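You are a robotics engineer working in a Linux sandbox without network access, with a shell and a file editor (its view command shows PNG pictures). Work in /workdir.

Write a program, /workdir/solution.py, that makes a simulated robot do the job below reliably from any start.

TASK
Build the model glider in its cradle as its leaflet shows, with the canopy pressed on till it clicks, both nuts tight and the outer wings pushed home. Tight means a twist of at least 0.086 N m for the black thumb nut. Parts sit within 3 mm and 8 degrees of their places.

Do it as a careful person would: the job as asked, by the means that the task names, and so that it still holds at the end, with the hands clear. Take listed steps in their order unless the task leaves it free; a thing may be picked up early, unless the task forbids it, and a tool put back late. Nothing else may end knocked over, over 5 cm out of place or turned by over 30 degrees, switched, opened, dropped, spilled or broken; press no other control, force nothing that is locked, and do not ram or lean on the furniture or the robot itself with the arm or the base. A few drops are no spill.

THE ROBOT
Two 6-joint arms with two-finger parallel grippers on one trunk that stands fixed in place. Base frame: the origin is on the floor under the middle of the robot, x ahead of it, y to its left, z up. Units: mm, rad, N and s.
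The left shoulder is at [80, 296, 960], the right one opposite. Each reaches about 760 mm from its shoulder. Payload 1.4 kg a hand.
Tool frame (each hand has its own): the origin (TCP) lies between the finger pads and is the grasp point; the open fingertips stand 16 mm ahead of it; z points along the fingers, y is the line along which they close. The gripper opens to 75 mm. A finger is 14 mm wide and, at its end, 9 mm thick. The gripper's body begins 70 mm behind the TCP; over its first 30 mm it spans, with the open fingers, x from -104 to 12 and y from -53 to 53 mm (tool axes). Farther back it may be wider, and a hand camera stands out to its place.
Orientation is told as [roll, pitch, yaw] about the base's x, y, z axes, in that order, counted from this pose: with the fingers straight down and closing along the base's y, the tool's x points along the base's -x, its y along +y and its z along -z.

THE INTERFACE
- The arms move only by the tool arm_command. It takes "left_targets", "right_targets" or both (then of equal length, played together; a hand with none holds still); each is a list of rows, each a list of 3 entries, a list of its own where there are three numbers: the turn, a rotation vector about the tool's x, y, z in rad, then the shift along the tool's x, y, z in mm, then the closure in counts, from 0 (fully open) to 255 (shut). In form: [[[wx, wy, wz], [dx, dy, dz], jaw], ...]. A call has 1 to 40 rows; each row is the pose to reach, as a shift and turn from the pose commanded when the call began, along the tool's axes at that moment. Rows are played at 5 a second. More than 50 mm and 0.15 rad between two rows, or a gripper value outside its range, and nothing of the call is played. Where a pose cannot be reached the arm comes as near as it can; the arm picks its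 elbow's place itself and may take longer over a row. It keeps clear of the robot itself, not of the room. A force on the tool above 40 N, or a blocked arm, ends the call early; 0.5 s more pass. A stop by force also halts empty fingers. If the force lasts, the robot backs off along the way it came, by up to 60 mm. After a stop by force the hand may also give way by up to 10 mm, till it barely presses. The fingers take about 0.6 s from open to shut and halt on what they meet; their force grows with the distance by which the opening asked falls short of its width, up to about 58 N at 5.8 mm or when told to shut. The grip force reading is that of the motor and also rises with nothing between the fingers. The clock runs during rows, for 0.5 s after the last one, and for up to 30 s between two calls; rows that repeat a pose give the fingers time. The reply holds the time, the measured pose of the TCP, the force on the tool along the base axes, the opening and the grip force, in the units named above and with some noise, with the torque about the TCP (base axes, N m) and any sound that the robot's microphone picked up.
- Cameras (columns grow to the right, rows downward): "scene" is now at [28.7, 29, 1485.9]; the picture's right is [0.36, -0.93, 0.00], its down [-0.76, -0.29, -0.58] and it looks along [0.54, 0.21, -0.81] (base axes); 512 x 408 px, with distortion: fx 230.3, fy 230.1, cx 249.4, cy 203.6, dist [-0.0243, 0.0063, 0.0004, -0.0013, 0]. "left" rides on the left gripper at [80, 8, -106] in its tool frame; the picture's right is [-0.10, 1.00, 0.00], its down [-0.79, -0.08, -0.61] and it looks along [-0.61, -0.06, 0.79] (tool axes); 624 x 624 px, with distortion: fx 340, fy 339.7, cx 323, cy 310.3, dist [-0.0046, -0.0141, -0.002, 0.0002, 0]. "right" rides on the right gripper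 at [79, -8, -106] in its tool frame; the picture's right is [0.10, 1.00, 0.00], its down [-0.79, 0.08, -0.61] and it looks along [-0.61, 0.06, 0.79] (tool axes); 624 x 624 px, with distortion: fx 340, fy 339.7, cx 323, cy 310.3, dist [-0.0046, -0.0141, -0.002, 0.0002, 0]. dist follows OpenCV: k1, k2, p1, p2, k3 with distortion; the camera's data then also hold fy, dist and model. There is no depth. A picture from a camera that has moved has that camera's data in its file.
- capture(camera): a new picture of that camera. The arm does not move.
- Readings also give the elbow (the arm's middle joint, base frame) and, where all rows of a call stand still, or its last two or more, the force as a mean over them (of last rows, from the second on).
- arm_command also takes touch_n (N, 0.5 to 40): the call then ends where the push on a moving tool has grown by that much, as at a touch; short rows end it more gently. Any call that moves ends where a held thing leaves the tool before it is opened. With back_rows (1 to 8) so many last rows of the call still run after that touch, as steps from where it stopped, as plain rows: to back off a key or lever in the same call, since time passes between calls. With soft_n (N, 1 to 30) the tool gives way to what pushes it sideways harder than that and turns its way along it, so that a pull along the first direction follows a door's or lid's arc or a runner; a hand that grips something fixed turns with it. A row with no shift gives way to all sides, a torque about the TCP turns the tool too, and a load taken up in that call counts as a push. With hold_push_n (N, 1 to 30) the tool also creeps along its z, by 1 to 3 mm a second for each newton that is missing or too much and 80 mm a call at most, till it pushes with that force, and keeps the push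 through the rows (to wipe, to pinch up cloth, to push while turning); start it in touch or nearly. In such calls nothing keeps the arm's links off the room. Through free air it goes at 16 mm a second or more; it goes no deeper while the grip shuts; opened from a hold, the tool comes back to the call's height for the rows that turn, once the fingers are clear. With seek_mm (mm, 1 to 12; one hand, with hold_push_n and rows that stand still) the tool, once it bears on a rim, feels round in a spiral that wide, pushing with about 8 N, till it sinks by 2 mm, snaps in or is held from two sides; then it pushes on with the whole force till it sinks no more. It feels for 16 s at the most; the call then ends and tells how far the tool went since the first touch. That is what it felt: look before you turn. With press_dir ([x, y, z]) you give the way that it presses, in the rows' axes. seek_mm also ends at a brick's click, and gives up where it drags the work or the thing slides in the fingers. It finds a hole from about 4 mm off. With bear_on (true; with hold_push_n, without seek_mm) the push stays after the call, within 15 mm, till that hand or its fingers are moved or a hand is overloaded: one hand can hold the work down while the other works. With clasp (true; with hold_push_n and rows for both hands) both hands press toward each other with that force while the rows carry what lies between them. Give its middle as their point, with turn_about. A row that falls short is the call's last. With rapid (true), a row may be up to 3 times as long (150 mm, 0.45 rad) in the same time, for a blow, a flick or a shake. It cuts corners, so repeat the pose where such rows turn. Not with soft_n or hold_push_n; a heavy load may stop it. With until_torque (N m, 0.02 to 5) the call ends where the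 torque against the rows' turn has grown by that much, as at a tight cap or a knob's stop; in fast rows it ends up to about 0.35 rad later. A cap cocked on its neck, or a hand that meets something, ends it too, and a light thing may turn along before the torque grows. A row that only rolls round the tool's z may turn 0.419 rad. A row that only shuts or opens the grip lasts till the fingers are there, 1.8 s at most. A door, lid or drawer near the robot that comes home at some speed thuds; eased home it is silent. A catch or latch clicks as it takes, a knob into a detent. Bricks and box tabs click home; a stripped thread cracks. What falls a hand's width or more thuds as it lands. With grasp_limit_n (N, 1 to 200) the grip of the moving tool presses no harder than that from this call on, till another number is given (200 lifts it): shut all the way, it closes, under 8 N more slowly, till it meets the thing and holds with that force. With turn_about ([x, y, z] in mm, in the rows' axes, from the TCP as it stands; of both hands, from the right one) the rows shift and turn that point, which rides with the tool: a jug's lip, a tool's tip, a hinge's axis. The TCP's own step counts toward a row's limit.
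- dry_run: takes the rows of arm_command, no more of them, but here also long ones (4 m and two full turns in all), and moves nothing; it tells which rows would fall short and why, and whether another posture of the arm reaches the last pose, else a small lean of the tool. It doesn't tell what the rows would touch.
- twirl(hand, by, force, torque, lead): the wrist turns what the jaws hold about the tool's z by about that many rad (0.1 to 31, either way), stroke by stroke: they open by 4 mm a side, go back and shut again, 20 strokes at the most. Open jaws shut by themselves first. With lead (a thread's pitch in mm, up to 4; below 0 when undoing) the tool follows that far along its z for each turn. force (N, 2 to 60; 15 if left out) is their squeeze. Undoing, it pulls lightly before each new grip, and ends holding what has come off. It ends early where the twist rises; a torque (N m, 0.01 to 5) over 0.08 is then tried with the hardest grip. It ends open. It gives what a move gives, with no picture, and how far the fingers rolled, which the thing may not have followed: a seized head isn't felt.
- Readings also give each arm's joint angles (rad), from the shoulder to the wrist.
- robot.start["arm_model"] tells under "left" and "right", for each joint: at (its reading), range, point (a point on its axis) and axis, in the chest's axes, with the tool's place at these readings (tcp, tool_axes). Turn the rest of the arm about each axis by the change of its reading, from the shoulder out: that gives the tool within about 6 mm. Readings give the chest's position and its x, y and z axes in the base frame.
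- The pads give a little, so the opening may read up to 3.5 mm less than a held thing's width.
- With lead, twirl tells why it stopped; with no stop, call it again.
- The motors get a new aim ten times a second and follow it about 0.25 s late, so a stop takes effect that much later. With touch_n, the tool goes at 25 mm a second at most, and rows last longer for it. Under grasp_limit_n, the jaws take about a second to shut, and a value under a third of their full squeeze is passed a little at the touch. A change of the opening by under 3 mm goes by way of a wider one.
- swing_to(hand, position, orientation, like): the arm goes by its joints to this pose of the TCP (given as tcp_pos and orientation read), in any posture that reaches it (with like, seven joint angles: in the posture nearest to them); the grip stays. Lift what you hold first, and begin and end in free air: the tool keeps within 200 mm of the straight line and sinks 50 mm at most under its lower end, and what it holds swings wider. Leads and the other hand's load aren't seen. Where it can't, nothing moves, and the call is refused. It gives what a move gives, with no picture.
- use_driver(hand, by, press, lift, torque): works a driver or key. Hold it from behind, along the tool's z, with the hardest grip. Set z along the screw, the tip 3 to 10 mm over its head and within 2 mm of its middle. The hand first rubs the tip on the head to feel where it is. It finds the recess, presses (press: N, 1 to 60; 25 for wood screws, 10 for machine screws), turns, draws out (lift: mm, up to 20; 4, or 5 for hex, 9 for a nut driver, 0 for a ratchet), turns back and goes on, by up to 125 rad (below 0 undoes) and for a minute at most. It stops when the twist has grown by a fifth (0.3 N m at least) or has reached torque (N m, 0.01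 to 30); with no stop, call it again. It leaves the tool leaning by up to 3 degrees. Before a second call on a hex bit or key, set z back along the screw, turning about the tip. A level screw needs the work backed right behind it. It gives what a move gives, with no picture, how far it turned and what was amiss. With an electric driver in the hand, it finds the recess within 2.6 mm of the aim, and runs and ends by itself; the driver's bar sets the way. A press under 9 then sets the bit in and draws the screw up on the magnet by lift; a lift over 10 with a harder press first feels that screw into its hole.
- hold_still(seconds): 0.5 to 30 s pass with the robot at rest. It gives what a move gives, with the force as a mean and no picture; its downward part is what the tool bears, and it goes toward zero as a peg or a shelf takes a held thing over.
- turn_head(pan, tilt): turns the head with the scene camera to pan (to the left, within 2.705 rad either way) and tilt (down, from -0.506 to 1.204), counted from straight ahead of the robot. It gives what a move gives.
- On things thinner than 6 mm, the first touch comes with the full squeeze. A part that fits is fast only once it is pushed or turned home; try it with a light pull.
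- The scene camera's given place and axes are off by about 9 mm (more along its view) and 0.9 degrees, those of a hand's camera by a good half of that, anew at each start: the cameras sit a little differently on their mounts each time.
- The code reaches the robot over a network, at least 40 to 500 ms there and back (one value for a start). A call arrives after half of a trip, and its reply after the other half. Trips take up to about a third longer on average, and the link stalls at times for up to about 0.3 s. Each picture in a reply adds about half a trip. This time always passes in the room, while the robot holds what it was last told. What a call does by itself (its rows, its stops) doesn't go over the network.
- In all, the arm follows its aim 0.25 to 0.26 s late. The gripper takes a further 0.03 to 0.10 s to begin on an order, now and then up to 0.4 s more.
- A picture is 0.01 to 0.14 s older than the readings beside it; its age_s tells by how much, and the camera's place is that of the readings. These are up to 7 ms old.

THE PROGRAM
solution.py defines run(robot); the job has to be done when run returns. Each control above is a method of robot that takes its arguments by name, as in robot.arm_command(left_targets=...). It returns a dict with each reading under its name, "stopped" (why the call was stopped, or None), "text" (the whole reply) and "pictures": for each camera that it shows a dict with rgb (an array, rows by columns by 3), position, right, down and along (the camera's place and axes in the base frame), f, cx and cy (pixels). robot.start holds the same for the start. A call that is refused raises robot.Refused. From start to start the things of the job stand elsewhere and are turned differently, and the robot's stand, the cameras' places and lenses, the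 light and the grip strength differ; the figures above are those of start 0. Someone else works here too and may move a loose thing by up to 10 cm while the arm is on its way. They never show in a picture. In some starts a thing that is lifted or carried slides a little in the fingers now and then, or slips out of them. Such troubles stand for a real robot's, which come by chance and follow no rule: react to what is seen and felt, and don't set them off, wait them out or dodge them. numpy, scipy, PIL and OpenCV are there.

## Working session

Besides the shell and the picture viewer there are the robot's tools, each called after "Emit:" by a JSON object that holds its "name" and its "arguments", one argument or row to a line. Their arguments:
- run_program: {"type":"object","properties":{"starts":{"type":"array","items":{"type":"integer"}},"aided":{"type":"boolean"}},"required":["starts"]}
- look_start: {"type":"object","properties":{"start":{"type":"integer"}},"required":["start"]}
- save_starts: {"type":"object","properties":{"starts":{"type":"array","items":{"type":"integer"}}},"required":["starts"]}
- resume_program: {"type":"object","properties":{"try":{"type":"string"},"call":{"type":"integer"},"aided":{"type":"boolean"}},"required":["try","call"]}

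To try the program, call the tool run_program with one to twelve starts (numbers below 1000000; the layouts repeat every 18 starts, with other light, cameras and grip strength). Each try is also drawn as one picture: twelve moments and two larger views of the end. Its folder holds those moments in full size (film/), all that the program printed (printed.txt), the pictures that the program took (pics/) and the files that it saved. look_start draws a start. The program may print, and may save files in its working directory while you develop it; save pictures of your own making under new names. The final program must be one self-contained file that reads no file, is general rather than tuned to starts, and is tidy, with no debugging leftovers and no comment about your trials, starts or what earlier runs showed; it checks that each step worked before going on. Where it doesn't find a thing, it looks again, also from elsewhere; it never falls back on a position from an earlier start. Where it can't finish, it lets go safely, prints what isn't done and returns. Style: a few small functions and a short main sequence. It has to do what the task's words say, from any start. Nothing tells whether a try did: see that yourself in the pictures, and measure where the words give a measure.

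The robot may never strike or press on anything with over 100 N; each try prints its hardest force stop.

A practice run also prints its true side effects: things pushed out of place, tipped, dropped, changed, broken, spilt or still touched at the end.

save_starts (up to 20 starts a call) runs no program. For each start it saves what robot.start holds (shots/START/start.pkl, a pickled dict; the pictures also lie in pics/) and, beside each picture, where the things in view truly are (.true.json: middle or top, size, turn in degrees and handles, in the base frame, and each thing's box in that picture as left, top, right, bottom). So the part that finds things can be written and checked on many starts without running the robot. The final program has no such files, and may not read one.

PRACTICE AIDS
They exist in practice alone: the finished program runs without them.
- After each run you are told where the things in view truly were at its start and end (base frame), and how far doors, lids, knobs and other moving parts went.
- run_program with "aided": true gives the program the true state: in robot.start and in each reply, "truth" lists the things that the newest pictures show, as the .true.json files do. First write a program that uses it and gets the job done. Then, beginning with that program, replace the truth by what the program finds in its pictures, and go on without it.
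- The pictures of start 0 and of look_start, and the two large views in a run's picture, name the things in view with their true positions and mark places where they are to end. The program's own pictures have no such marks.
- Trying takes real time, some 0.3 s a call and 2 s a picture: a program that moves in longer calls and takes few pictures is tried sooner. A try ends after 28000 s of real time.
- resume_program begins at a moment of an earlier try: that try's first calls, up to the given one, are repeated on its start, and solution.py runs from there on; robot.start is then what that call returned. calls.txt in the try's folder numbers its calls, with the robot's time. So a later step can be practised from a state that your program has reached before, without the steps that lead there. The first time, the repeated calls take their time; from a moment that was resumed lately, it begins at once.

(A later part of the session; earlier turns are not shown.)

```bash
cd /workdir; cat src/30_vision.py src/40_arm.py
```

```text
# ---------------------------------------------------------------- vision

class Picture:
    """A picture with its camera's pose, its colours balanced on the green mat."""

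    def __init__(self, shot, camera):
        self.camera, self.maps = camera, {}
        self.matrix = np.array([[shot['f'], 0, shot['cx']], [0, shot['fy'], shot['cy']], [0, 0, 1]])
        self.dist = np.array(shot['dist'], float)
        self.rgb = shot['rgb'].astype('f4')
        hue, saturation, value = cv2.split(cv2.cvtColor(self.rgb, cv2.COLOR_RGB2HSV))
        mat = (abs(hue - 145) < 30) & (abs(saturation - 0.37) < 0.17) & (value > 40)
        gain = COLOURS['mat'][0] / np.median(self.rgb[mat], axis=0) if mat.mean() > 0.02 else np.ones(3)
        self.tint, self.light = tint_and_light(cv2.GaussianBlur(self.rgb, (0, 0), 0.6) * gain.astype('f4'))
        self.free = np.pad(np.ones(np.array(mat.shape) - 12, 'u1'), 6)

    @property
    def eye(self):
        return self.camera[:3, 3]

    def cover(self, things):
        """Leaves out the part of the picture that these things take up."""
        for thing in things:
            for _, corners in thing.shape.solids[:1 if thing.name in ('left', 'right') else None]:
                outline = cv2.convexHull(self.project(apply(thing.pose, corners)).clip(-3000, 3000).round().astype('i4'))
                cv2.fillConvexPoly(self.free, outline, 0)
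                cv2.polylines(self.free, [outline], True, 0, 6)

    def project(self, points):
        local = (points - self.eye) @ self.camera[:3, :3]
        x, y = (local[..., k] / np.maximum(local[..., 2], 1e-3) for k in (0, 1))
        k1, k2, p1, p2, _ = self.dist
        r2 = np.minimum(x * x + y * y, 2.5)
        radial = 1 + k1 * r2 + k2 * r2 * r2
        u, v = x * radial + 2 * p1 * x * y + p2 * (r2 + 2 * x * x), y * radial + p1 * (r2 + 2 * y * y) + 2 * p2 * x * y
        return np.stack([u, v], -1) * np.diag(self.matrix)[:2] + self.matrix[:2, 2]

    def is_free(self, pixels):
        at = np.clip(pixels.round(), 0, np.array(self.free.shape[::-1]) - 1).astype(int)
        return self.free[at[..., 1], at[..., 0]] > 0

    def shows(self, points, blockers=(), grow=0.4):
        shown = self.is_free(self.project(points))
        for thing in blockers:
            into = inv(thing.pose)
            shown[shown] = ~thing.shape.hides(apply(into, points[shown]), apply(into, self.eye), grow)
        return shown

    def likeness(self, colour):
        """For each pixel, from 0 to 1, how well it suits the colour."""
        if colour not in self.maps:
            rgb, tolerance, darkest, lightest = COLOURS[colour]
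            off_tint = norm(self.tint - tint_and_light(np.array(rgb, 'f4'))[0], axis=-1) / tolerance
            off_light = (self.light - np.clip(self.light, np.log(darkest + 10), np.log(lightest + 10))) / 0.15
            self.maps[colour] = np.exp(-0.5 * (off_tint ** 2 + off_light ** 2)).astype('f4')
        return self.maps[colour]

    def suits(self, colours, pixels):
        """The likeness at rows of pixels, each row for its own colour."""
        result = np.zeros(pixels.shape[:2], 'f4')
        for colour in set(colours):
            result[colours == colour] = pick(self.likeness(colour), pixels[colours == colour])
        return result


def camera_pose(shot):
    return pose(shot['position'], Rotation.from_matrix(np.c_[shot['right'], shot['down'], shot['along']]).as_matrix())


def tint_and_light(rgb):
    return (rgb + 12) / (rgb + 12).sum(-1, keepdims=True), np.log(rgb.max(-1) + 10)


def pick(image, pixels, kind=cv2.INTER_LINEAR):
    return cv2.remap(image, pixels.astype('f4'), None, kind, borderMode=cv2.BORDER_REPLICATE)


def trace(picture, thing, scene):
    """The thing's edge samples that the picture should show: points, pixels, outward normals in the picture,
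    their shift per mm of the point's shift, lengths in pixels, colours, and which lie on the silhouette."""
    shape, where = thing.shape, thing.pose
    index, rim = shape.outline(apply(inv(where), picture.eye))
    points = apply(where, shape.points[index])
    shown = picture.shows(points, [other for other in scene if other is not thing])
    index, rim, points = index[shown], rim[shown], points[shown]
    pixels = picture.project(points)
    slope = np.stack([(picture.project(points + 0.01 * axis) - pixels) / 0.01 for axis in np.eye(3)], 2)
    along, outward = (np.einsum('nij,nj->ni', slope, v[index] @ where[:3, :3].T) for v in (shape.along, shape.outward))
    normal = unit(along[:, ::-1] * (1, -1))
    normal *= np.where((normal * outward).sum(1) < 0, -1, 1)[:, None]
    length = norm(along, axis=1) * shape.length[index]
    return points, pixels, normal, np.einsum('ni,nij->nj', normal, slope), length, shape.colour[index], rim, index


def edge_profile(picture, pixels, normal, colours, reach):
    """Along each normal, in half pixels out to the reach: the picture's gradient, and from 0 to 1 how much it looks like that edge."""
    offsets = np.arange(-reach - 0.5, reach + 0.6, 0.5)
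    line = pixels[:, None] + offsets[:, None] * normal[:, None]
    across = (normal[:, ::-1] * (1, -1))[:, None]
    rgb = sum(pick(picture.rgb, line + k * across, cv2.INTER_CUBIC) for k in (-1, 0, 1)) / 3
    gradient = norm(rgb[:, 2:] - rgb[:, :-2], axis=2)
    inside = picture.suits(colours, line[:, 1:-1] - 1.8 * normal[:, None])
    peak = gradient >= maximum_filter1d(gradient, 5, axis=1)
    strength = np.maximum(gradient - 3, 0)
    return gradient, peak * strength / (strength + 8) * (0.3 + 0.7 * inside)


def gather(pictures, things, scene, pivot, reach):
    """For all shown edge samples: their outward shift in pixels per step of the pivot, their weights and their profiles."""
    rows = []
    for picture, thing in product(pictures, things):
        points, pixels, normal, slope, length, colours, rim, _ = trace(picture, thing, scene)
        if len(points):
            shift = np.c_[slope @ pivot[:3, :3], np.cross(points - pivot[:3, 3], slope) @ pivot[:3, :3], rim]
            rows.append((shift, np.minimum(length, 4), *edge_profile(picture, pixels, normal, colours, reach)))
    return [np.concatenate(column) for column in zip(*rows)]


def coarse_step(shift, weight, likely, sigma, reach):
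    """The step that lays the most edge samples on likely edges, by an annealed random search."""
    random = np.random.default_rng(0)
    rows = random.choice(len(weight), 250, p=weight / weight.sum())
    shift, likely = shift[rows, :6], likely[rows]
    steps = random.normal(size=(3000, 6)) * sigma * random.uniform(0.3, 1.3, (3000, 1))
    for blur in np.geomspace(max(reach / 8, 1.2), 0.8, 5):
        near = np.exp(-0.5 * (np.arange(-6, 6.1, 0.5) / blur) ** 2)
        padded = np.pad(likely, ((0, 0), (13, 13)))
        table = (sliding_window_view(padded, len(near), axis=1) * near).max(2)
        at = np.clip(np.rint(2 * (steps @ shift.T + reach) + 1).astype(int), 0, table.shape[1] - 1)
        score = 60 * table[np.arange(len(rows)), at].mean(1) - 0.5 * ((steps / sigma) ** 2).sum(1)
        best = steps[np.argsort(-score)[:60]]
        scatter = np.linalg.inv(6 * shift.T @ shift / len(rows) / blur ** 2 + np.diag(4 / sigma ** 2))
        steps = np.vstack([best, np.repeat(best, 16, 0) + random.normal(size=(960, 6)) @ np.linalg.cholesky(scatter).T])
    return best[0]


def nearest_edges(gradient, likely, reach):
    """For each profile, the offset of its likeliest edge near the middle, and how likely that is."""
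    offsets = np.arange(-reach, reach + 0.1, 0.5)
    at = 1 + (likely * np.exp(-0.5 * (offsets / (0.55 * reach)) ** 2))[:, 1:-1].argmax(1)
    before, here, after = (gradient[np.arange(len(at)), at + k] for k in (-1, 0, 1))
    fraction = np.clip(0.25 * (before - after) / np.minimum(before + after - 2 * here, -1e-6), -0.25, 0.25)
    return offsets[at] + fraction, likely[np.arange(len(at)), at]


def fit(pictures, thing, sigma, scene, pivot=None):
    """Moves the thing, with all that rides on it, until its edges lie on those in the pictures. Sigma tells how far off
    it may be, along and about the pivot's axes. Returns the share of its outline that the pictures bear out."""
    things = [other for other in scene if other.rides_on(thing)]
    pivot = pose(thing.middle, thing.pose[:3, :3]) if pivot is None else pivot
    grip, step = inv(pivot) @ thing.pose, np.zeros(7)
    prior = np.diag(np.r_[sigma, 0.25] ** -2.0)
    for stage, reach in enumerate((2, 0, 4, 3, 2.5, 2.5)):
        reach = reach or np.clip(np.ceil(2.5 * np.percentile(norm(shift[:, :6] * sigma, axis=1), 80)), 5, 40)
        rows = gather(pictures, things, scene, pivot @ from_step(step), reach)
        if not rows or rows[1].sum() < 25:
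            return 0.0
        shift, weight, gradient, likely = rows
        if stage == 1:
            step[:6] = coarse_step(shift, weight, likely, sigma, reach)
        elif stage > 1:
            offset, sure = nearest_edges(gradient, likely, reach)
            offset, change = offset - shift[:, 6] * step[6], np.zeros(7)
            for _ in range(4):
                miss = offset - shift @ change
                trust = weight * sure / (1 + (miss / (reach / 4)) ** 2) ** 2 / (1 + weight.sum() / 1200)
                change = np.linalg.solve(shift.T * trust @ shift + prior, shift.T @ (trust * offset) - prior @ step)
            step += change
        thing.put(pivot @ from_step(step) @ grip, thing.parent)
    return float(np.average(np.minimum(sure / 0.5, 1) * np.exp(-0.5 * (miss / 0.9) ** 2), weights=weight))


def colour_scores(picture, shape, poses):
    """For each pose, how well the faces' colours show within the outline and not just outside of it."""
    skin = np.flatnonzero((shape.skin_colour != '') & (shape.distance(shape.skin) > -0.2))[:110]
    edge = np.random.default_rng(0).choice(np.flatnonzero((shape.normal1 != shape.normal2).any(1) & (shape.colour != '')), 260)
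    turns, shifts = poses[:, :3, :3], poses[:, None, :3, 3]
    view = unit(np.einsum('nji,nj->ni', turns, picture.eye - poses[:, :3, 3]) - shape.middle)
    margin = 2 + 2 * norm(picture.eye - poses[0, :3, 3]) / picture.matrix[0, 0]
    facing = np.maximum(shape.skin_normal[skin] @ view.T, 0)
    on_rim = (shape.normal1[edge] @ view.T) * (shape.normal2[edge] @ view.T) < 0
    inside, outside = (picture.project(points @ turns.transpose(0, 2, 1) + shifts).transpose(1, 0, 2)
                       for points in (shape.skin[skin], shape.points[edge] + margin * unit(shape.outward[edge])))
    within = np.where(picture.is_free(inside), picture.suits(shape.skin_colour[skin], inside), 0.3)
    beyond = np.where(picture.is_free(outside), picture.suits(shape.colour[edge], outside), 0.3)
    return (within * facing).sum(0) / (facing.sum(0) + 1e-6) * (1 - (beyond * on_rim).sum(0) / (on_rim.sum(0) + 1e-6))


def level_poses(places, rest):
    """The resting pose, turned about the vertical and shifted, for rows of (x, y, heading)."""
    poses = np.tile(np.eye(4), (len(places), 1, 1))
    poses[:, :3, :3], poses[:, :2, 3] = Rotation.from_euler('z', places[:, 2:]).as_matrix(), places[:, :2]
    return poses @ rest


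def guesses(picture, shape, rest, blockers, count=3):
    """The likeliest few poses of a shape that rests so somewhere on the table, judged by colours."""
    random, middle = np.random.default_rng(0), apply(rest, shape.middle)
    rest, pitch = pose(-middle * (1, 1, 0)) @ rest, np.clip(shape.radius / 5, 3, 12)
    grid = np.array(list(product(np.arange(*WORKSPACE[0], pitch), np.arange(*WORKSPACE[1], pitch), middle[2:])))
    grid = grid[picture.shows(grid)]
    size = int(np.clip(shape.radius * picture.matrix[0, 0] / (picture.eye[2] - TABLE) / 2, 1, 15))
    near_mat = cv2.dilate(picture.likeness('mat'), np.ones((4 * size + 9,) * 2))
    promise = cv2.blur(picture.likeness(max(COLOURS, key=list(shape.skin_colour).count)), (size, size)) * near_mat
    promise = promise[tuple(picture.project(grid).round().astype(int).T[::-1])] * picture.shows(grid, blockers, 3.0)
    seeds = grid[np.argsort(-promise)[:min(500, (promise > 0.15).sum())], :2]
    if not len(seeds):
        return []
    places = np.c_[seeds[random.integers(len(seeds), size=3000)], random.uniform(-np.pi, np.pi, 3000)]
    scale = np.array([pitch, pitch, 0.25])
    for shrink in (1, 0.6, 0.35, 0.2, 0):
        scores = colour_scores(picture, shape, level_poses(places, rest))
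        order = np.argsort(-scores)
        cells = np.floor(places[order] / (scale * (3, 3, 2) * max(shrink, 0.6)))
        best = order[np.sort(np.unique(cells, axis=0, return_index=True)[1])][:60]
        places = np.repeat(places[best], 12, 0)
        places[np.arange(len(places)) % 12 > 0] += random.normal(size=(11 * len(best), 3)) * scale * shrink
    found = []
    for where, score in zip(level_poses(places[::12], rest), scores[best]):
        if score > 0.2 and all(norm(apply(where, shape.corners) - apply(other, shape.corners), axis=1).max() > shape.radius for other in found):
            found.append(where)
    return found[:count]
# ---------------------------------------------------------------- arms

DOWN = np.diag([-1.0, 1, -1])
LINKS, ELBOW_BEND, WRIST_TO_TCP = np.array([264, np.hypot(245, 60), 74]), np.arctan2(60, 245), np.array([44, 0, 166.35])
LOWEST, HIGHEST = np.array([-2.5, -1.5, 0.4, -1.536, -1.536, -2.059]), np.array([2.5, 2.059, 3.05, 1.536, 1.536, 2.059])
# What the readings miss: the shoulder's shift, the joints' offsets, their flex and play under load, and the tool's seat.
ERROR_SPREAD = np.r_[20, 20, 5, 0.05, 0.012, 0.012, 0.03, 0.03, 0.03, 0.002, 0.002, 0.005, 0.005, [0.002] * 4, spread(0.7, 0.4)]
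FRICTION = np.array([3, 8, 6, 6, 4, 3]) / 1000  # by this much each moving joint trails its command
USUAL_ERRORS = np.r_[np.zeros(9), 0.001, 0.001, 0.005, 0.002, [0.002] * 4, np.zeros(6)]


class Trouble(Exception):
    """A step has not gone as it should."""


def link_ends(joints):
    """Radius and height of the elbow, of the forearm's end and of the wrist, from the shoulder."""
    slopes = np.cumsum(joints[1:4]) - (0, ELBOW_BEND, 0)
    return 20 + np.cumsum(LINKS * np.sin(slopes)), np.cumsum(LINKS * np.cos(slopes))


def forward(joints):
    radius, height = link_ends(joints)
    turn = rz(joints[0]) @ ry(joints[1:4].sum() - np.pi) @ rx(joints[4]) @ rz(joints[5]) @ DOWN
    return pose(rz(joints[0]) @ (radius[2], 0, height[2]) + turn @ WRIST_TO_TCP, turn)


def inverse(tool):
    """The joints for a pose of the tool, or for an array of poses. Out of reach, the elbow comes out beyond its limit."""
    turn = tool[..., :3, :3] @ DOWN
    x, y, z = np.moveaxis(tool[..., :3, 3] - tool[..., :3, :3] @ WRIST_TO_TCP, -1, 0)
    azimuth = np.arctan2(y, x)
    cos, sin = np.cos(azimuth)[..., None], np.sin(azimuth)[..., None]
    outward, sideways = cos * turn[..., 0, :] + sin * turn[..., 1, :], cos * turn[..., 1, :] - sin * turn[..., 0, :]
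    slope = np.pi + np.arctan2(outward[..., 2], turn[..., 2, 2])
    radius, height = np.hypot(x, y) - 20 - LINKS[2] * np.sin(slope), z - LINKS[2] * np.cos(slope)
    stretch = (radius ** 2 + height ** 2 - LINKS[0] ** 2 - LINKS[1] ** 2) / (2 * LINKS[0] * LINKS[1])
    bend = np.arccos(stretch.clip(-1, 1))
    shoulder = np.arctan2(radius, height) - np.arctan2(LINKS[1] * np.sin(bend), LINKS[0] + LINKS[1] * np.cos(bend))
    elbow, lean, roll = bend + ELBOW_BEND, -np.arcsin(sideways[..., 2].clip(-1, 1)), np.arctan2(sideways[..., 0], sideways[..., 1])
    return np.stack([azimuth, shoulder, elbow, slope - shoulder - elbow, lean, roll], -1)


def leeway(joints):
    return np.minimum(joints - LOWEST, HIGHEST - joints).min(-1)


def deflection(joints, errors):
    """How far the links stand from the joints' readings."""
    (elbow, forearm, wrist), slope = link_ends(joints)[0], joints[1:4].sum()
    hand = wrist + 66 * np.sin(slope) * np.cos(joints[4])
    load = 0.01 * np.array([1.2 * elbow + forearm + 1.2 * hand, forearm + 1.2 * hand - 2.2 * elbow,
                            1.2 * (hand - forearm), 55 * np.sin(joints[4]) * np.cos(slope)])
    return errors[3:9] + np.r_[0, errors[9:13] * load + errors[13:17] * np.tanh(load / 0.05), 0]


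def separation(one, other, lever=100):
    """The distance between two poses in mm, a turn counted at the end of a lever."""
    return norm(to_step(inv(one) @ other) * (1, 1, 1, lever, lever, lever))


def steps_between(start, end, stride):
    """Evenly spaced joints from start to end, near enough to each other for rows."""
    steps = (to_step(inv(forward(a)) @ forward(b)) for a, b in pairwise(np.linspace(start, end, 5)))
    sweep = 4 * max(max(norm(step[:3]), 333 * norm(step[3:])) for step in steps)
    return list(np.linspace(start, end, int(sweep / stride) + 2)[1:])


class Arm(Thing):
    """An arm with its hand and camera. Its pose is that of the fingers, corrected for what the readings miss."""

    def __init__(self, robot, name, side):
        super().__init__(name, hand_shape())
        self.robot, self.side, self.shoulder = robot, side, pose((60, 300 * side, 960))
        self.errors, self.sightings, self.jaw, self.load, self.clicked = USUAL_ERRORS.copy(), [], 0, None, False
        self.fingers = {side: Thing('finger', finger_shape(side), parent=self) for side in (1, -1)}
        self.take(robot.start)
        self.aim, self.picture = self.joints, None
        self.mount = self.rated_mount = inv(self.shoulder @ forward(self.joints)) @ camera_pose(robot.start['pictures'][name])

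    def tool(self, joints, errors=None):
        errors = self.errors if errors is None else errors
        return pose(errors[:3]) @ self.shoulder @ forward(joints + deflection(joints, errors)) @ from_step(errors[17:])

    def solve_roughly(self, tools):
        return inverse(inv(pose(self.errors[:3]) @ self.shoulder) @ tools @ from_step(-self.errors[17:])) - self.errors[3:9]

    def solve(self, tool):
        """The joints' readings at which the fingers truly have this pose."""
        rough = self.solve_roughly(tool)
        return rough + self.errors[3:9] - deflection(rough, self.errors)

    @property
    def pull(self):
        """By how many mm the command lies beyond the fingers. Each is worth about a newton, the first three apart."""
        return (forward(self.aim) - forward(self.joints))[:3, 3]

    def take(self, reply):
        turn = Rotation.from_euler('xyz', reply[self.name + '_orientation']).as_matrix() @ DOWN
        self.read(pose(reply[self.name + '_tcp_pos'], turn))
        self.width = reply[self.name + '_width']
        self.clicked |= bool(re.search('heard:.*(snap|click)', reply['text']))
        self.force, self.torque = np.array(reply[self.name + '_wrist_force']), np.array(reply[self.name + '_ft_torque'])  #dev
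        for side, finger in self.fingers.items():
            finger.place = pose((0, side * self.width / 2, 0))
        return reply

    def read(self, reading):
        self.joints = inverse(inv(self.shoulder) @ reading)
        self.place = self.tool(self.joints)

    def look(self):
        shot = self.robot.capture(camera=self.name)['pictures'][self.name]
        self.read(camera_pose(shot) @ inv(self.rated_mount))
        picture = Picture(shot, self.pose @ self.mount)
        picture.shot, picture.joints = shot, self.joints
        picture.cover([self, *self.fingers.values()])
        self.picture = picture
        return picture

    def find_fingers(self, shots):
        """Finds how the camera sits on the hand, from pictures of the open fingers."""
        pictures = [Picture(shot, self.mount) for shot in shots]
        one = Thing('finger', self.fingers[1].shape, self.fingers[1].place)
        other = Thing('finger', self.fingers[-1].shape, inv(one.place) @ self.fingers[-1].place, one)
        for shift in (5, 1):
            fit(pictures, one, spread(shift, 0.4), [one, other], self.mount)
        self.mount = self.fingers[1].place @ inv(one.pose) @ self.mount

    def calibrate(self, landmark):
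        """Finds the errors that best explain where the camera has seen a fixed landmark."""
        def misses(scaled):
            errors = USUAL_ERRORS + scaled * ERROR_SPREAD
            seen = [to_step(inv(landmark) @ self.tool(joints, errors) @ self.mount @ sighting) for joints, sighting in self.sightings]
            return np.r_[(np.array(seen) / spread(0.5, 0.15)).ravel(), scaled]
        scaled = least_squares(misses, (self.errors - USUAL_ERRORS) / ERROR_SPREAD, max_nfev=8).x
        self.errors = USUAL_ERRORS + scaled * ERROR_SPREAD
        self.place = self.tool(self.joints)

    def play(self, path, stride=40, **options):
        """Commands the joints through the path, and keeps track of where the command ends. False if a twist ended it."""
        if leeway(np.array(path)).min() < min(leeway(self.aim), 0):
            raise Trouble(f'the {self.name} arm cannot reach that far')
        path = [joints for start, end in pairwise([self.aim, *path]) for joints in steps_between(start, end, stride)]
        for first in range(0, len(path), 40):
            part, origin = path[first:first + 40], inv(forward(self.aim))
            rows = [[step[3:].tolist(), step[:3].tolist(), self.jaw] for step in (to_step(origin @ forward(joints)) for joints in part)]
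            reply = self.take(self.robot.arm_command(**{self.name + '_targets': rows}, rapid=stride > 45, **options))
            short = re.search(r'as far as the arm can: row (\d+)', reply['text'])
            self.aim = part[int(short[1]) - 1] if short else self.joints if reply['stopped'] else part[-1]
            if 'torque grew' in (reply['stopped'] or ''):
                return False
            if 'left the tool' in (reply['stopped'] or ''):
                self.lose_load()
            if short or reply['stopped']:
                raise Trouble(f'the {self.name} arm was stopped: {reply["stopped"] or "out of reach"}')
        return True

    def lose_load(self):
        if self.load:
            self.load.forget()
        self.load = None

    def follow(self, corners):
        """Moves through these joints' readings, in free air."""
        lag = FRICTION * np.tanh(np.diff([self.joints, *corners], axis=0) / 0.015)
        self.play(np.clip(np.array(corners) + lag, LOWEST + 0.005, HIGHEST - 0.005))

    def line_to(self, goal, stride=15):
        """Moves the fingers straight to the goal."""
        step, lag = to_step(inv(self.pose) @ goal), self.aim - self.joints
        shares = np.linspace(0, 1, int(separation(self.pose, goal, 330) / stride) + 2)[1:]
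        path = np.array([self.solve(self.pose @ from_step(share * step)) for share in shares])
        kept = np.exp(-abs(path - self.joints) / 0.015)
        self.play(path + kept * lag + (1 - kept) * FRICTION * np.sign(path - self.joints))

    def poise(self, goal, way, within, tries=5):
        """Comes up to the goal along the way. Each move ends a little off by chance, so it is made anew till the readings agree."""
        end = self.solve(goal)
        back = self.solve(pose(-7 * way) @ goal) - end
        aim = end - FRICTION * np.tanh(back / 0.005)
        for _ in range(tries):
            self.play([aim + back, aim + back / 2, aim], 15)
            miss = (self.pose - goal)[:3, 3]
            note('poise', self, goal)  #dev
            if norm(np.cross(miss, way)) < within and abs(miss @ way) < 2 * within:
                break
            aim += np.clip(0.7 * (end - self.joints), -0.02, 0.02)

    def open_to(self, width):
        self.jaw = int(np.clip(round(255 * (1 - width / 75)), 0, 255))
        self.play([self.aim])

    def renew_aim(self):
        """Sets the command outright, which rows only ever change by steps."""
        self.aim = self.joints + np.clip(self.aim - self.joints, -0.015, 0.015)
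        tool = self.shoulder @ forward(self.aim)
        turn = Rotation.from_matrix(tool[:3, :3] @ DOWN).as_euler('xyz')
        self.take(self.robot.swing_to(hand=self.name, position=tool[:3, 3].tolist(), orientation=turn.tolist()))
```

```bash
cd /workdir; cat src/45_parts.py src/50_bench.py src/55_plan.py
```

```text
# ---------------------------------------------------------------- the parts, how to hold them and where they go

Grip = namedtuple('Grip', 'tool width cost')
ACROSS, ALONG, AROUND = np.radians([0, 180]), np.radians([90, 270]), np.radians(np.arange(0, 360, 15))
LIFT = np.outer((0, 15, 50), UP)
DIHEDRAL, THREAD = 0.12, 5.5


def grips(shape, spots, yaws, leans):
    """Poses of the tool in a part's frame, at all tilts about the line of closing. A spot gives
    the pads' x and y, the height of the fingertips, and a cost. A lean slants the line of closing."""
    found = []
    for (x, y, floor, cost), yaw, lean, tilt in product(spots, yaws, np.radians(leans), np.radians(np.arange(-45, 66, 5))):
        height = floor + 5 * np.cos(tilt) + 6 * abs(np.sin(tilt))
        tool = pose((x, y, height), ry(-lean) @ rz(yaw) @ ry(-tilt) @ DOWN) @ pose((0, 0, -11))
        side, across, depth = apply(inv(tool), shape.probes).T
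        held = across[(abs(side) < 6) & (depth < 16) & (depth > -15)]
        found.append(Grip(tool @ pose((0, (held.min() + held.max()) / 2, 0)), np.ptp(held), cost + tilt ** 2 + 2 * lean + 10 * lean ** 2))
    return found


class Part(Thing):
    """A part of the glider. Its seat is its place on the body that takes it; it goes in by its depth, along its way.
    Turned about the vertical by any of its turns, it looks the same. It rests on its holder, if it has one, at that height."""

    def __init__(self, name, shape, body, seat, depth, spots, yaws=ACROSS, leans=(0,), turns=(0,), holder=None, height=0, way=(0, 0, -1), push=6):
        super().__init__(name, shape)
        self.grips, self.turns = grips(shape, spots, yaws, leans), [pose(turn=rz(turn)) for turn in turns]
        self.body, self.seat, self.depth, self.way = body, seat, depth, np.array(way, float)
        self.holder, self.upright = holder and Thing(name + "'s holder", holder), pose((0, 0, TABLE + height))
        self.rest, self.origin, self.push = self.upright, None, push

    @property
    def lying(self):
        """Its pose, with the height and slant that its way of resting gives it."""
        shift = self.pose @ inv(self.rest)
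        level = pose(turn=rz(heading(shift))) @ self.rest
        return pose((self.middle - apply(level, self.shape.middle)) * (1, 1, 0)) @ level

    @property
    def on_holder(self):
        return self.holder is not None and self.rest is self.upright

    def forget(self):
        self.parent = self.place = None

    @property
    def goal(self):
        return (self.body.goal if self.body.parent is None and isinstance(self.body, Part) else self.body.pose) @ self.seat

    @property
    def entry(self):
        """Shifts from the goal that the hand passes through."""
        mouth = self.goal[:3, :3] @ self.way * -(self.depth + 12)
        return [*LIFT[:2], mouth, mouth + (0, 0, 25)]


def glider_parts(cradle):
    """The parts in the order of the leaflet."""
    def by_chord(rear, spans, floors, leans):
        spots = [(rear, side * y, floor, y / 40 + (floor + 3) / 8) for y, side, floor in product(spans, (1, -1), floors)]
        return dict(spots=spots, yaws=ALONG, leans=leans, height=18, push=4.5)

    def nut(name, x, z):
        return Part(name, nut_shape(), fuselage, pose((x, 0, z + THREAD)), 2, [(0, 0, 2.5, 0)], AROUND, turns=AROUND)

    def wing(colour, side):
        rails = [box(-30, 30, side * y0, side * y1, -18, top) for y0, y1, top in ((13, 133, -12), (19, 27, 0), (119, 127, 0))]
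        spots = [(28, side * y, floor, cost) for y, floor, cost in ((10, -3, 0), (38, -3, 0.5), (60, -3, 1), (38, 0.5, 1.5))]
        return Part(colour + ' wing', wing_shape(colour, side), centre, pose((0, side * 45.6, -0.3), rx(side * DIHEDRAL)), 25, spots, ALONG,
                    holder=Shape([('', rail) for rail in rails]), height=18, way=(0, -side, 0), push=9)

    fuselage = Part('fuselage', fuselage_shape(), cradle, pose((4.6, 0, 29.8)), 9.5, [(20, 0, 13, 0), (-5, 0, 13, 0.5), (-25, 0, 13, 1)],
                    holder=trestle_shape(), height=16)
    centre = Part('wing centre', centre_shape(), fuselage, pose((29.5, 0, 45.7)), 17.5,
                  holder=rack_shape(-41, 130, 50, 30), **by_chord(28, (20, 40), (-3, 0.5), (0, 6, 12)))
    parts = [fuselage,
             Part('battery', battery_shape(), fuselage, pose((-34.65, 0, 14.5)), 15, [(0, 0, 16.5, 0)], turns=ACROSS),
             Part('weight', weight_shape(), fuselage, pose((-68.6, 0, 14.5)), 15, [(0, 0, 16.5, 0)], AROUND, turns=AROUND),
             Part('canopy', canopy_shape(), fuselage, pose((-50, 0, 29.8)), 11, [(8, 0, 2.5, 0)], push=10),
             Part('tailplane', tailplane_shape(), fuselage, pose((182.25, 0, 31.5)), 13.5,
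                  holder=rack_shape(-128, 43, 50, 30), **by_chord(21, (15, 42, 56), (-3, 0.5), (0, 10, 15, 20, 22))),
             centre, nut('wing nut', 19.3, 55.7), nut('tail nut', 175.05, 37.3),
             Part('fin', fin_shape(), fuselage, pose((216.9, 0, 31.5)), 11, [(8, 0, 22, 0), (13, 0, 35, 0.2)], holder=stand_shape(), height=20),
             Part('pod', pod_shape(), fuselage, pose((74.1, 0, 33.7)), 12, [(-1, 0, 42, 0)]),
             wing('green', 1), wing('red', -1)]
    return {part.name: part for part in parts}


def fixtures(cradle):
    """What the hands keep clear of besides the parts: the leaflet, the other kits on the table, and the robot's trunk."""
    blocks = {'leaflet': apply(pose((227, 0, 0), ry(0.64)), box(0, 60, -135, 255, 0, 340)), 'other kits': box(-130, 300, 480, 800, 0, 55)}
    found = [Thing(name, Shape([('white', block)]), cradle.pose) for name, block in blocks.items()]
    return [*found, Thing('trunk', Shape([('black', box(-200, 115, -380, 380, 600, 1060))]), pose())]
# ---------------------------------------------------------------- the bench: what is where, and ways between

SURE = 0.62
SIGHT = np.array([-0.22, 0, 0.975])


def gaps(bodies, obstacles, most):
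    """How near shapes at poses come to the table and to each obstacle."""
    found = np.full(1 + len(obstacles), float(most))
    for shape, where in bodies:
        found[0] = min(found[0], apply(where, shape.corners)[:, 2].min() - TABLE)
        for k, thing in enumerate(obstacles, 1):
            between = inv(thing.pose) @ where
            if thing.shape.gap(apply(between, shape.middle)[None], shape.radius + most) < shape.radius + most:
                found[k] = min(found[k], thing.shape.gap(apply(between, shape.probes), most), shape.gap(apply(inv(between), thing.shape.probes), most))
    return found


def hand_at(arm, tool, width):
    return [(arm.shape, tool)] + [(finger.shape, tool @ pose((0, side * width / 2, 0))) for side, finger in arm.fingers.items()]


class Bench:
    """The robot's arms and all that is known to be on the table."""

    def __init__(self, robot):
        self.robot = robot
        self.arms = [Arm(robot, 'left', 1), Arm(robot, 'right', -1)]
        self.cradle = Thing('cradle', cradle_shape())
        self.parts, self.fixtures = glider_parts(self.cradle), []

    @property
    def things(self):
        holders = [part.holder for part in self.parts.values() if part.holder]
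        return [thing for thing in (self.cradle, *self.parts.values(), *holders) if thing.place is not None]

    def obstacles(self, *ignored):
        return [thing for thing in self.things if not any(thing.rides_on(other) for other in ignored)] + self.fixtures

    def clearance(self, arm, joints):
        tool = arm.tool(joints)
        load = [(arm.load.shape, tool @ arm.load.place)] if arm.load else []
        return gaps(hand_at(arm, tool, arm.width) + load, self.obstacles(arm), 25).min()

    def travel(self, arm, end):
        """Takes the arm to these joints by the lowest clear way, with the other arm out of it."""
        for other in self.arms:
            if other is not arm and abs(other.joints - self.parking(other)).max() > 0.1 and not other.load:
                self.travel_alone(other, self.parking(other))
        self.travel_alone(arm, end)

    def travel_alone(self, arm, end):
        if leeway(end) < 0:
            raise Trouble(f'the {arm.name} arm cannot reach that far')
        wanted, ways = min(self.clearance(arm, arm.joints), self.clearance(arm, end)) - 2, []
        for lift in [*np.outer((0, 0.08, 0.16, 0.28, 0.45), (0, 1, 0, 0, 0, 0)), *np.outer((0.15, 0.3, 0.5), (0, 1, -0.9, 0, 0, 0))]:
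            corners = [arm.joints - lift, end - lift, end] if lift.any() else [end]
            path = [joints for start, stop in pairwise([arm.joints, *corners]) for joints in steps_between(start, stop, 25)]
            ways.append((min(self.clearance(arm, joints) for joints in path), corners))
            if ways[-1][0] >= wanted:
                break
        clear, corners = max(ways, key=lambda way: way[0])
        if clear < min(wanted, 4):
            raise Trouble(f'no clear way for the {arm.name} arm')
        arm.follow(corners)

    @staticmethod
    def parking(arm):
        return np.array([arm.side * 0.9, 0.0, 1.6, 1.3, 0, 0])

    def views(self, arm, point, distance):
        """Joints at which the camera has the point in the open part of its picture, the plainest views first."""
        azimuth, found = np.arctan2(*(point - arm.shoulder[:3, 3])[1::-1]), []
        for turn, lean, tilt in product(np.radians([0, 40, -40, 80, -80]), np.radians([0, 20, -20, 40, -40]), np.radians(np.arange(-15, 61, 15))):
            tool = pose(point, rz(azimuth + turn) @ rx(lean) @ ry(-tilt) @ DOWN) @ pose(-arm.mount[:3, 3] - distance * SIGHT)
            joints = arm.solve(tool)
            if leeway(joints) > 0.15 and tool[2, 3] > TABLE + 130 and self.clearance(arm, joints) >= 25:
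                found.append((tilt ** 2 + lean ** 2 + 0.2 * turn ** 2, joints))
        return [joints for _, joints in sorted(found, key=lambda view: view[0])]

    def search(self, picture, thing, rest, sigma, rider=None):
        """Looks for the thing, with what may come with it, all over a picture. Returns how sure the best find is, and its pose."""
        others = [other for other in self.things if not other.rides_on(thing) and other is not getattr(thing, 'holder', None)]
        finds = [(0, None)]
        for guess in guesses(picture, thing.shape, rest, others):
            trial = Thing(thing.name, thing.shape, guess)
            riders = [Thing('rider', *rider, trial)] if rider else []
            for scale in (1, 0.5):
                support = fit([picture], trial, sigma * scale, [trial, *riders, *others], pose(trial.middle, rz(heading(guess @ inv(rest)))))
            shown = picture.shows(apply(trial.pose, thing.shape.skin), others).mean()
            solid = [other for other in others + self.fixtures if 'holder' not in other.name]
            if shown > 0.5 and all(other.shape.gap(apply(inv(other.pose), trial.middle[None]), 3) > 2 for other in solid):
                finds.append((support, trial.pose))
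        return max(finds, key=lambda find: find[0])

    def find_cradle(self):
        shot = self.robot.start['pictures']['scene']
        for pan in (0, 0.4, -0.4, None):
            support, where = self.search(Picture(shot, camera_pose(shot)), self.cradle, pose((0, 0, TABLE)), spread((6, 6, 1), (0.5, 0.5, 3)))
            if support > 0.7:
                self.cradle.place = self.cradle.anchor = pose((*where[:2, 3], TABLE), rz(heading(where)))
                self.fixtures = fixtures(self.cradle)
                return
            if pan is None:
                raise Trouble('the cradle was not found')
            for arm in self.arms:
                self.travel_alone(arm, self.parking(arm))
            self.robot.turn_head(pan=pan, tilt=1.0)
            shot = self.robot.capture(camera='scene')['pictures']['scene']

    def sight_cradle(self, picture, unsure):
        """Where a picture shows the cradle, and how sure that is."""
        home, finds = self.cradle.anchor, [(0, None)]
        for guess in [home, *(guesses(picture, self.cradle.shape, pose((0, 0, TABLE)), [], 3) if unsure > 0.2 else [])]:
            trial = Thing('cradle', self.cradle.shape, guess)
            for sigma in (spread(3 + 9 * unsure, 0.5 + 2 * unsure), spread(2 + 4 * unsure, 0.7 + unsure), spread(2, 0.7)):
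                support = fit([picture], trial, sigma, [trial])
            if separation(trial.pose, home, 250) < 25 + 70 * unsure:
                finds.append((support, trial.pose))
        return max(finds, key=lambda find: find[0])

    def calibrate(self, arm):
        """Looks at the cradle from very different postures, to learn how far the arm's readings are off."""
        shots = [self.robot.start['pictures'][arm.name]]
        arm.find_fingers(shots)
        views = self.views(arm, apply(self.cradle.pose, (60, 0, 10)), 310)
        visited = [views[0]]
        while len(arm.sightings) < 6:
            if len(visited) > 14:
                raise Trouble(f'the {arm.name} camera does not make out the cradle')
            self.travel(arm, visited[-1])
            picture = arm.look()
            shots.append(picture.shot)
            support, where = self.sight_cradle(picture, 0.5 ** len(arm.sightings))
            if support: show(self, Thing('cradle', self.cradle.shape, where), [picture], self.cradle.anchor, support)  #dev
            if support > SURE:
                arm.sightings.append((picture.joints, inv(picture.camera) @ where))
                arm.calibrate(self.cradle.anchor)
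            visited.append(max(views, key=lambda view: min(norm((view - old) * (1, 1, 1, 1, 1.5, 0.6)) for old in visited)))
        arm.find_fingers(shots)
        arm.calibrate(self.cradle.anchor)

    def spot(self, picture, part):
        """Looks for a loose part all over a picture, and notes where it is."""
        finds = []
        for in_holder in [pose(), pose(-np.array(SPARE_SLOT))] if part.name == 'fin' else [pose()]:
            rider = part.holder and (part.holder.shape, in_holder)
            finds.append((*self.search(picture, part, part.upright, spread((4, 4, 1), (0.3, 0.3, 5)), rider), in_holder))
        support, where, in_holder = max(finds, key=lambda find: find[0])
        if support > 0.45: show(self, Thing(part.name, part.shape, where), [picture], where, support)  #dev
        if support > SURE:
            part.rest, part.place = part.upright, where
            if part.holder:
                part.holder.place = where @ in_holder
        return support > SURE

    def survey(self, wanted):
        """Looks over the table, from one place after another, until the parts are found."""
        for part in wanted:
            part.forget()
        spots = [(80, -170), (80, 140), (60, 330), (60, -300), (0, 0), (190, 280), (190, -200), (-50, 230), (-50, -180)]
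        for choice, (x, y) in product((0, 4), spots):
            point = apply(self.cradle.pose, (x, y, 0))
            arm = self.arms[int(point[1] < 0)]
            for view in self.views(arm, point, 330)[choice:choice + 1]:
                self.travel(arm, view)
                picture = arm.look()
                wanted = [part for part in wanted if not self.spot(picture, part)]
            if not wanted:
                return
        raise Trouble('not found: ' + ', '.join(part.name for part in wanted))
# ---------------------------------------------------------------- choosing arm and grip

Plan = namedtuple('Plan', 'cost arm grip goal')
ROOM = 8  # by this much the jaws stand wider than what they are to take


def strain(arm, tools, way):
    """For poses of the tool, a cost for how near the joints come to their limits."""
    least = np.min([leeway(arm.solve_roughly(pose(shift) @ tools)) for shift in way], axis=0)
    return np.where(least > 0.04, 0.1 / np.maximum(least, 0.04), np.inf)


def crowding(arm, tool, width, way, obstacles):
    """A cost for how near the hand comes to things on its way."""
    nearest = 10
    for shift in way:
        nearest = np.minimum(nearest, gaps(hand_at(arm, pose(shift) @ tool, width + ROOM), obstacles, 10))
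        if nearest.min() < 0.8:
            return np.inf
    return ((10 - nearest) ** 2).sum() / 100


def best_plan(arms, part, start, goal, entry, obstacles):
    """The best arm and grip with which the part can be taken at the start and brought to the goal, or None."""
    def room(arm, grip, where, way):
        key = tuple((where @ grip.tool).round(1).flat)
        if key not in known:
            near = [thing for thing in obstacles if thing.shape.gap(apply(inv(thing.pose), (where @ grip.tool)[None, :3, 3]), 220) < 220]
            known[key] = crowding(arm, where @ grip.tool, grip.width, way, [Thing(part.name, part.shape, where), *near])
        return known[key]

    tools, ends = np.array([grip.tool for grip in part.grips]), goal @ np.array(part.turns)
    costs = np.array([strain(arm, start @ tools, LIFT) + strain(arm, ends[:, None] @ tools, entry) for arm in arms]) + [grip.cost for grip in part.grips]
    known, best = {}, Plan(np.inf, None, None, None)
    for a, e, g in zip(*np.unravel_index(np.argsort(costs, axis=None), costs.shape)):
        arm, grip, cost = arms[a], part.grips[g], costs[a, e, g]
        if cost >= best.cost or (best.arm and len(known) > 100):
            break
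        cost += room(arm, grip, start, LIFT)
        if cost < best.cost and cost + room(arm, grip, ends[e], entry) < best.cost:
            best = Plan(cost + room(arm, grip, ends[e], entry), arm, grip, ends[e])
    return best if best.arm else None


def when_due(bench, part):
    """The obstacles as they will stand when it is the part's turn."""
    parts, fin = list(bench.parts.values()), bench.parts['fin']
    earlier = [other for other in parts[:parts.index(part)] if other.parent is None]
    spare = [Thing('fin', fin.shape, fin.holder.pose @ pose(SPARE_SLOT))] if parts.index(part) < parts.index(fin) else []
    return bench.obstacles(part, *earlier) + spare + [Thing(other.name, other.shape, other.goal) for other in earlier]


def stopovers(bench, part):
    """Poses at which the part can be set down, to be taken anew."""
    if part.name == 'fin':
        nudged = [pose((x, y, 0)) @ part.holder.pose for x, y in ((0, 22), (-24, 24), (-34, 0))]
        return [part.holder.pose @ pose(SPARE_SLOT)] + [
            where for where in nudged if gaps([(part.holder.shape, where)], bench.obstacles(part, part.holder), 5)[1:].min() > 2]
    if part.holder:
        return [part.holder.pose]
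    others, spots = bench.obstacles(part) + when_due(bench, part), []
    for x, y in product(range(-60, 141, 20), range(-260, 381, 20)):
        spot = pose(apply(bench.cradle.pose, (x, y, 0)))
        room = min(other.shape.distance(apply(inv(other.pose), spot[None, :3, 3] + (0, 0, 10)))[0] for other in others)
        if abs(y) > 100 and room > part.shape.radius + 12:
            spots.append((abs(spot[0, 3] - 400) + abs(spot[1, 3] - 200) / 2 - 3 * min(room, 80), spot))
    chosen = []
    for _, spot in sorted(spots, key=lambda item: item[0]):
        if len(chosen) < 3 and all(separation(spot, other) > 70 for other in chosen):
            chosen.append(spot)
    return [spot @ pose(turn=rz(yaw)) for spot, yaw in product(chosen, np.radians([0, 45, -45, 90, -90]))]


def plan_stopover(bench, part):
    """If the part cannot go to its seat well from where it is: a plan that takes it to a better place."""
    later = when_due(bench, part)
    direct = best_plan(bench.arms, part, part.lying, part.goal, part.entry, later)
    if direct and (direct.cost < 4.5 or part.on_holder):
        return None
    best, least = None, direct.cost - 1 if direct else np.inf
    for tried, stopover in enumerate(stopovers(bench, part)):
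        first = best_plan(bench.arms, part, part.lying, stopover, LIFT, bench.obstacles(part))
        second = first and first.cost < least and best_plan(bench.arms, part, stopover, part.goal, part.entry, later)
        if second and max(first.cost, second.cost) < least:
            best, least = first, max(first.cost, second.cost)
        if least < 2.7 + 0.2 * tried:
            break
    return best


def plan_strokes(bench, nut):
    """The arm, and poses of the tool in the seated nut's frame, for the longest clockwise stroke that is within reach and clear."""
    obstacles, runs = bench.obstacles(nut), []
    turns = np.array([pose(turn=rz(angle)) for angle in np.arange(2.6, -2.6, -0.1)])
    for arm, grip in product(bench.arms, nut.grips):
        if abs(heading(grip.tool[:3, :3] @ DOWN)) < 0.01 and grip.tool[2, 0] < 0.01:
            tools = raised(nut.goal, -THREAD) @ turns @ grip.tool
            costs = strain(arm, tools, LIFT[:2])
            costs = [cost + crowding(arm, tool, grip.width, LIFT[:1], obstacles) if cost < 2 else np.inf for tool, cost in zip(tools, costs)]
            for first, count in product(range(len(turns)), range(6, 25)):
                if first + count <= len(turns):
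                    runs.append((grip.cost + max(costs[first:first + count]) + 60 / count, arm, turns[first:first + count] @ grip.tool))
    cost, arm, stroke = min(runs, key=lambda run: run[0])
    if cost == np.inf:
        raise Trouble(f'the {nut.name} cannot be turned')
    return arm, stroke
```

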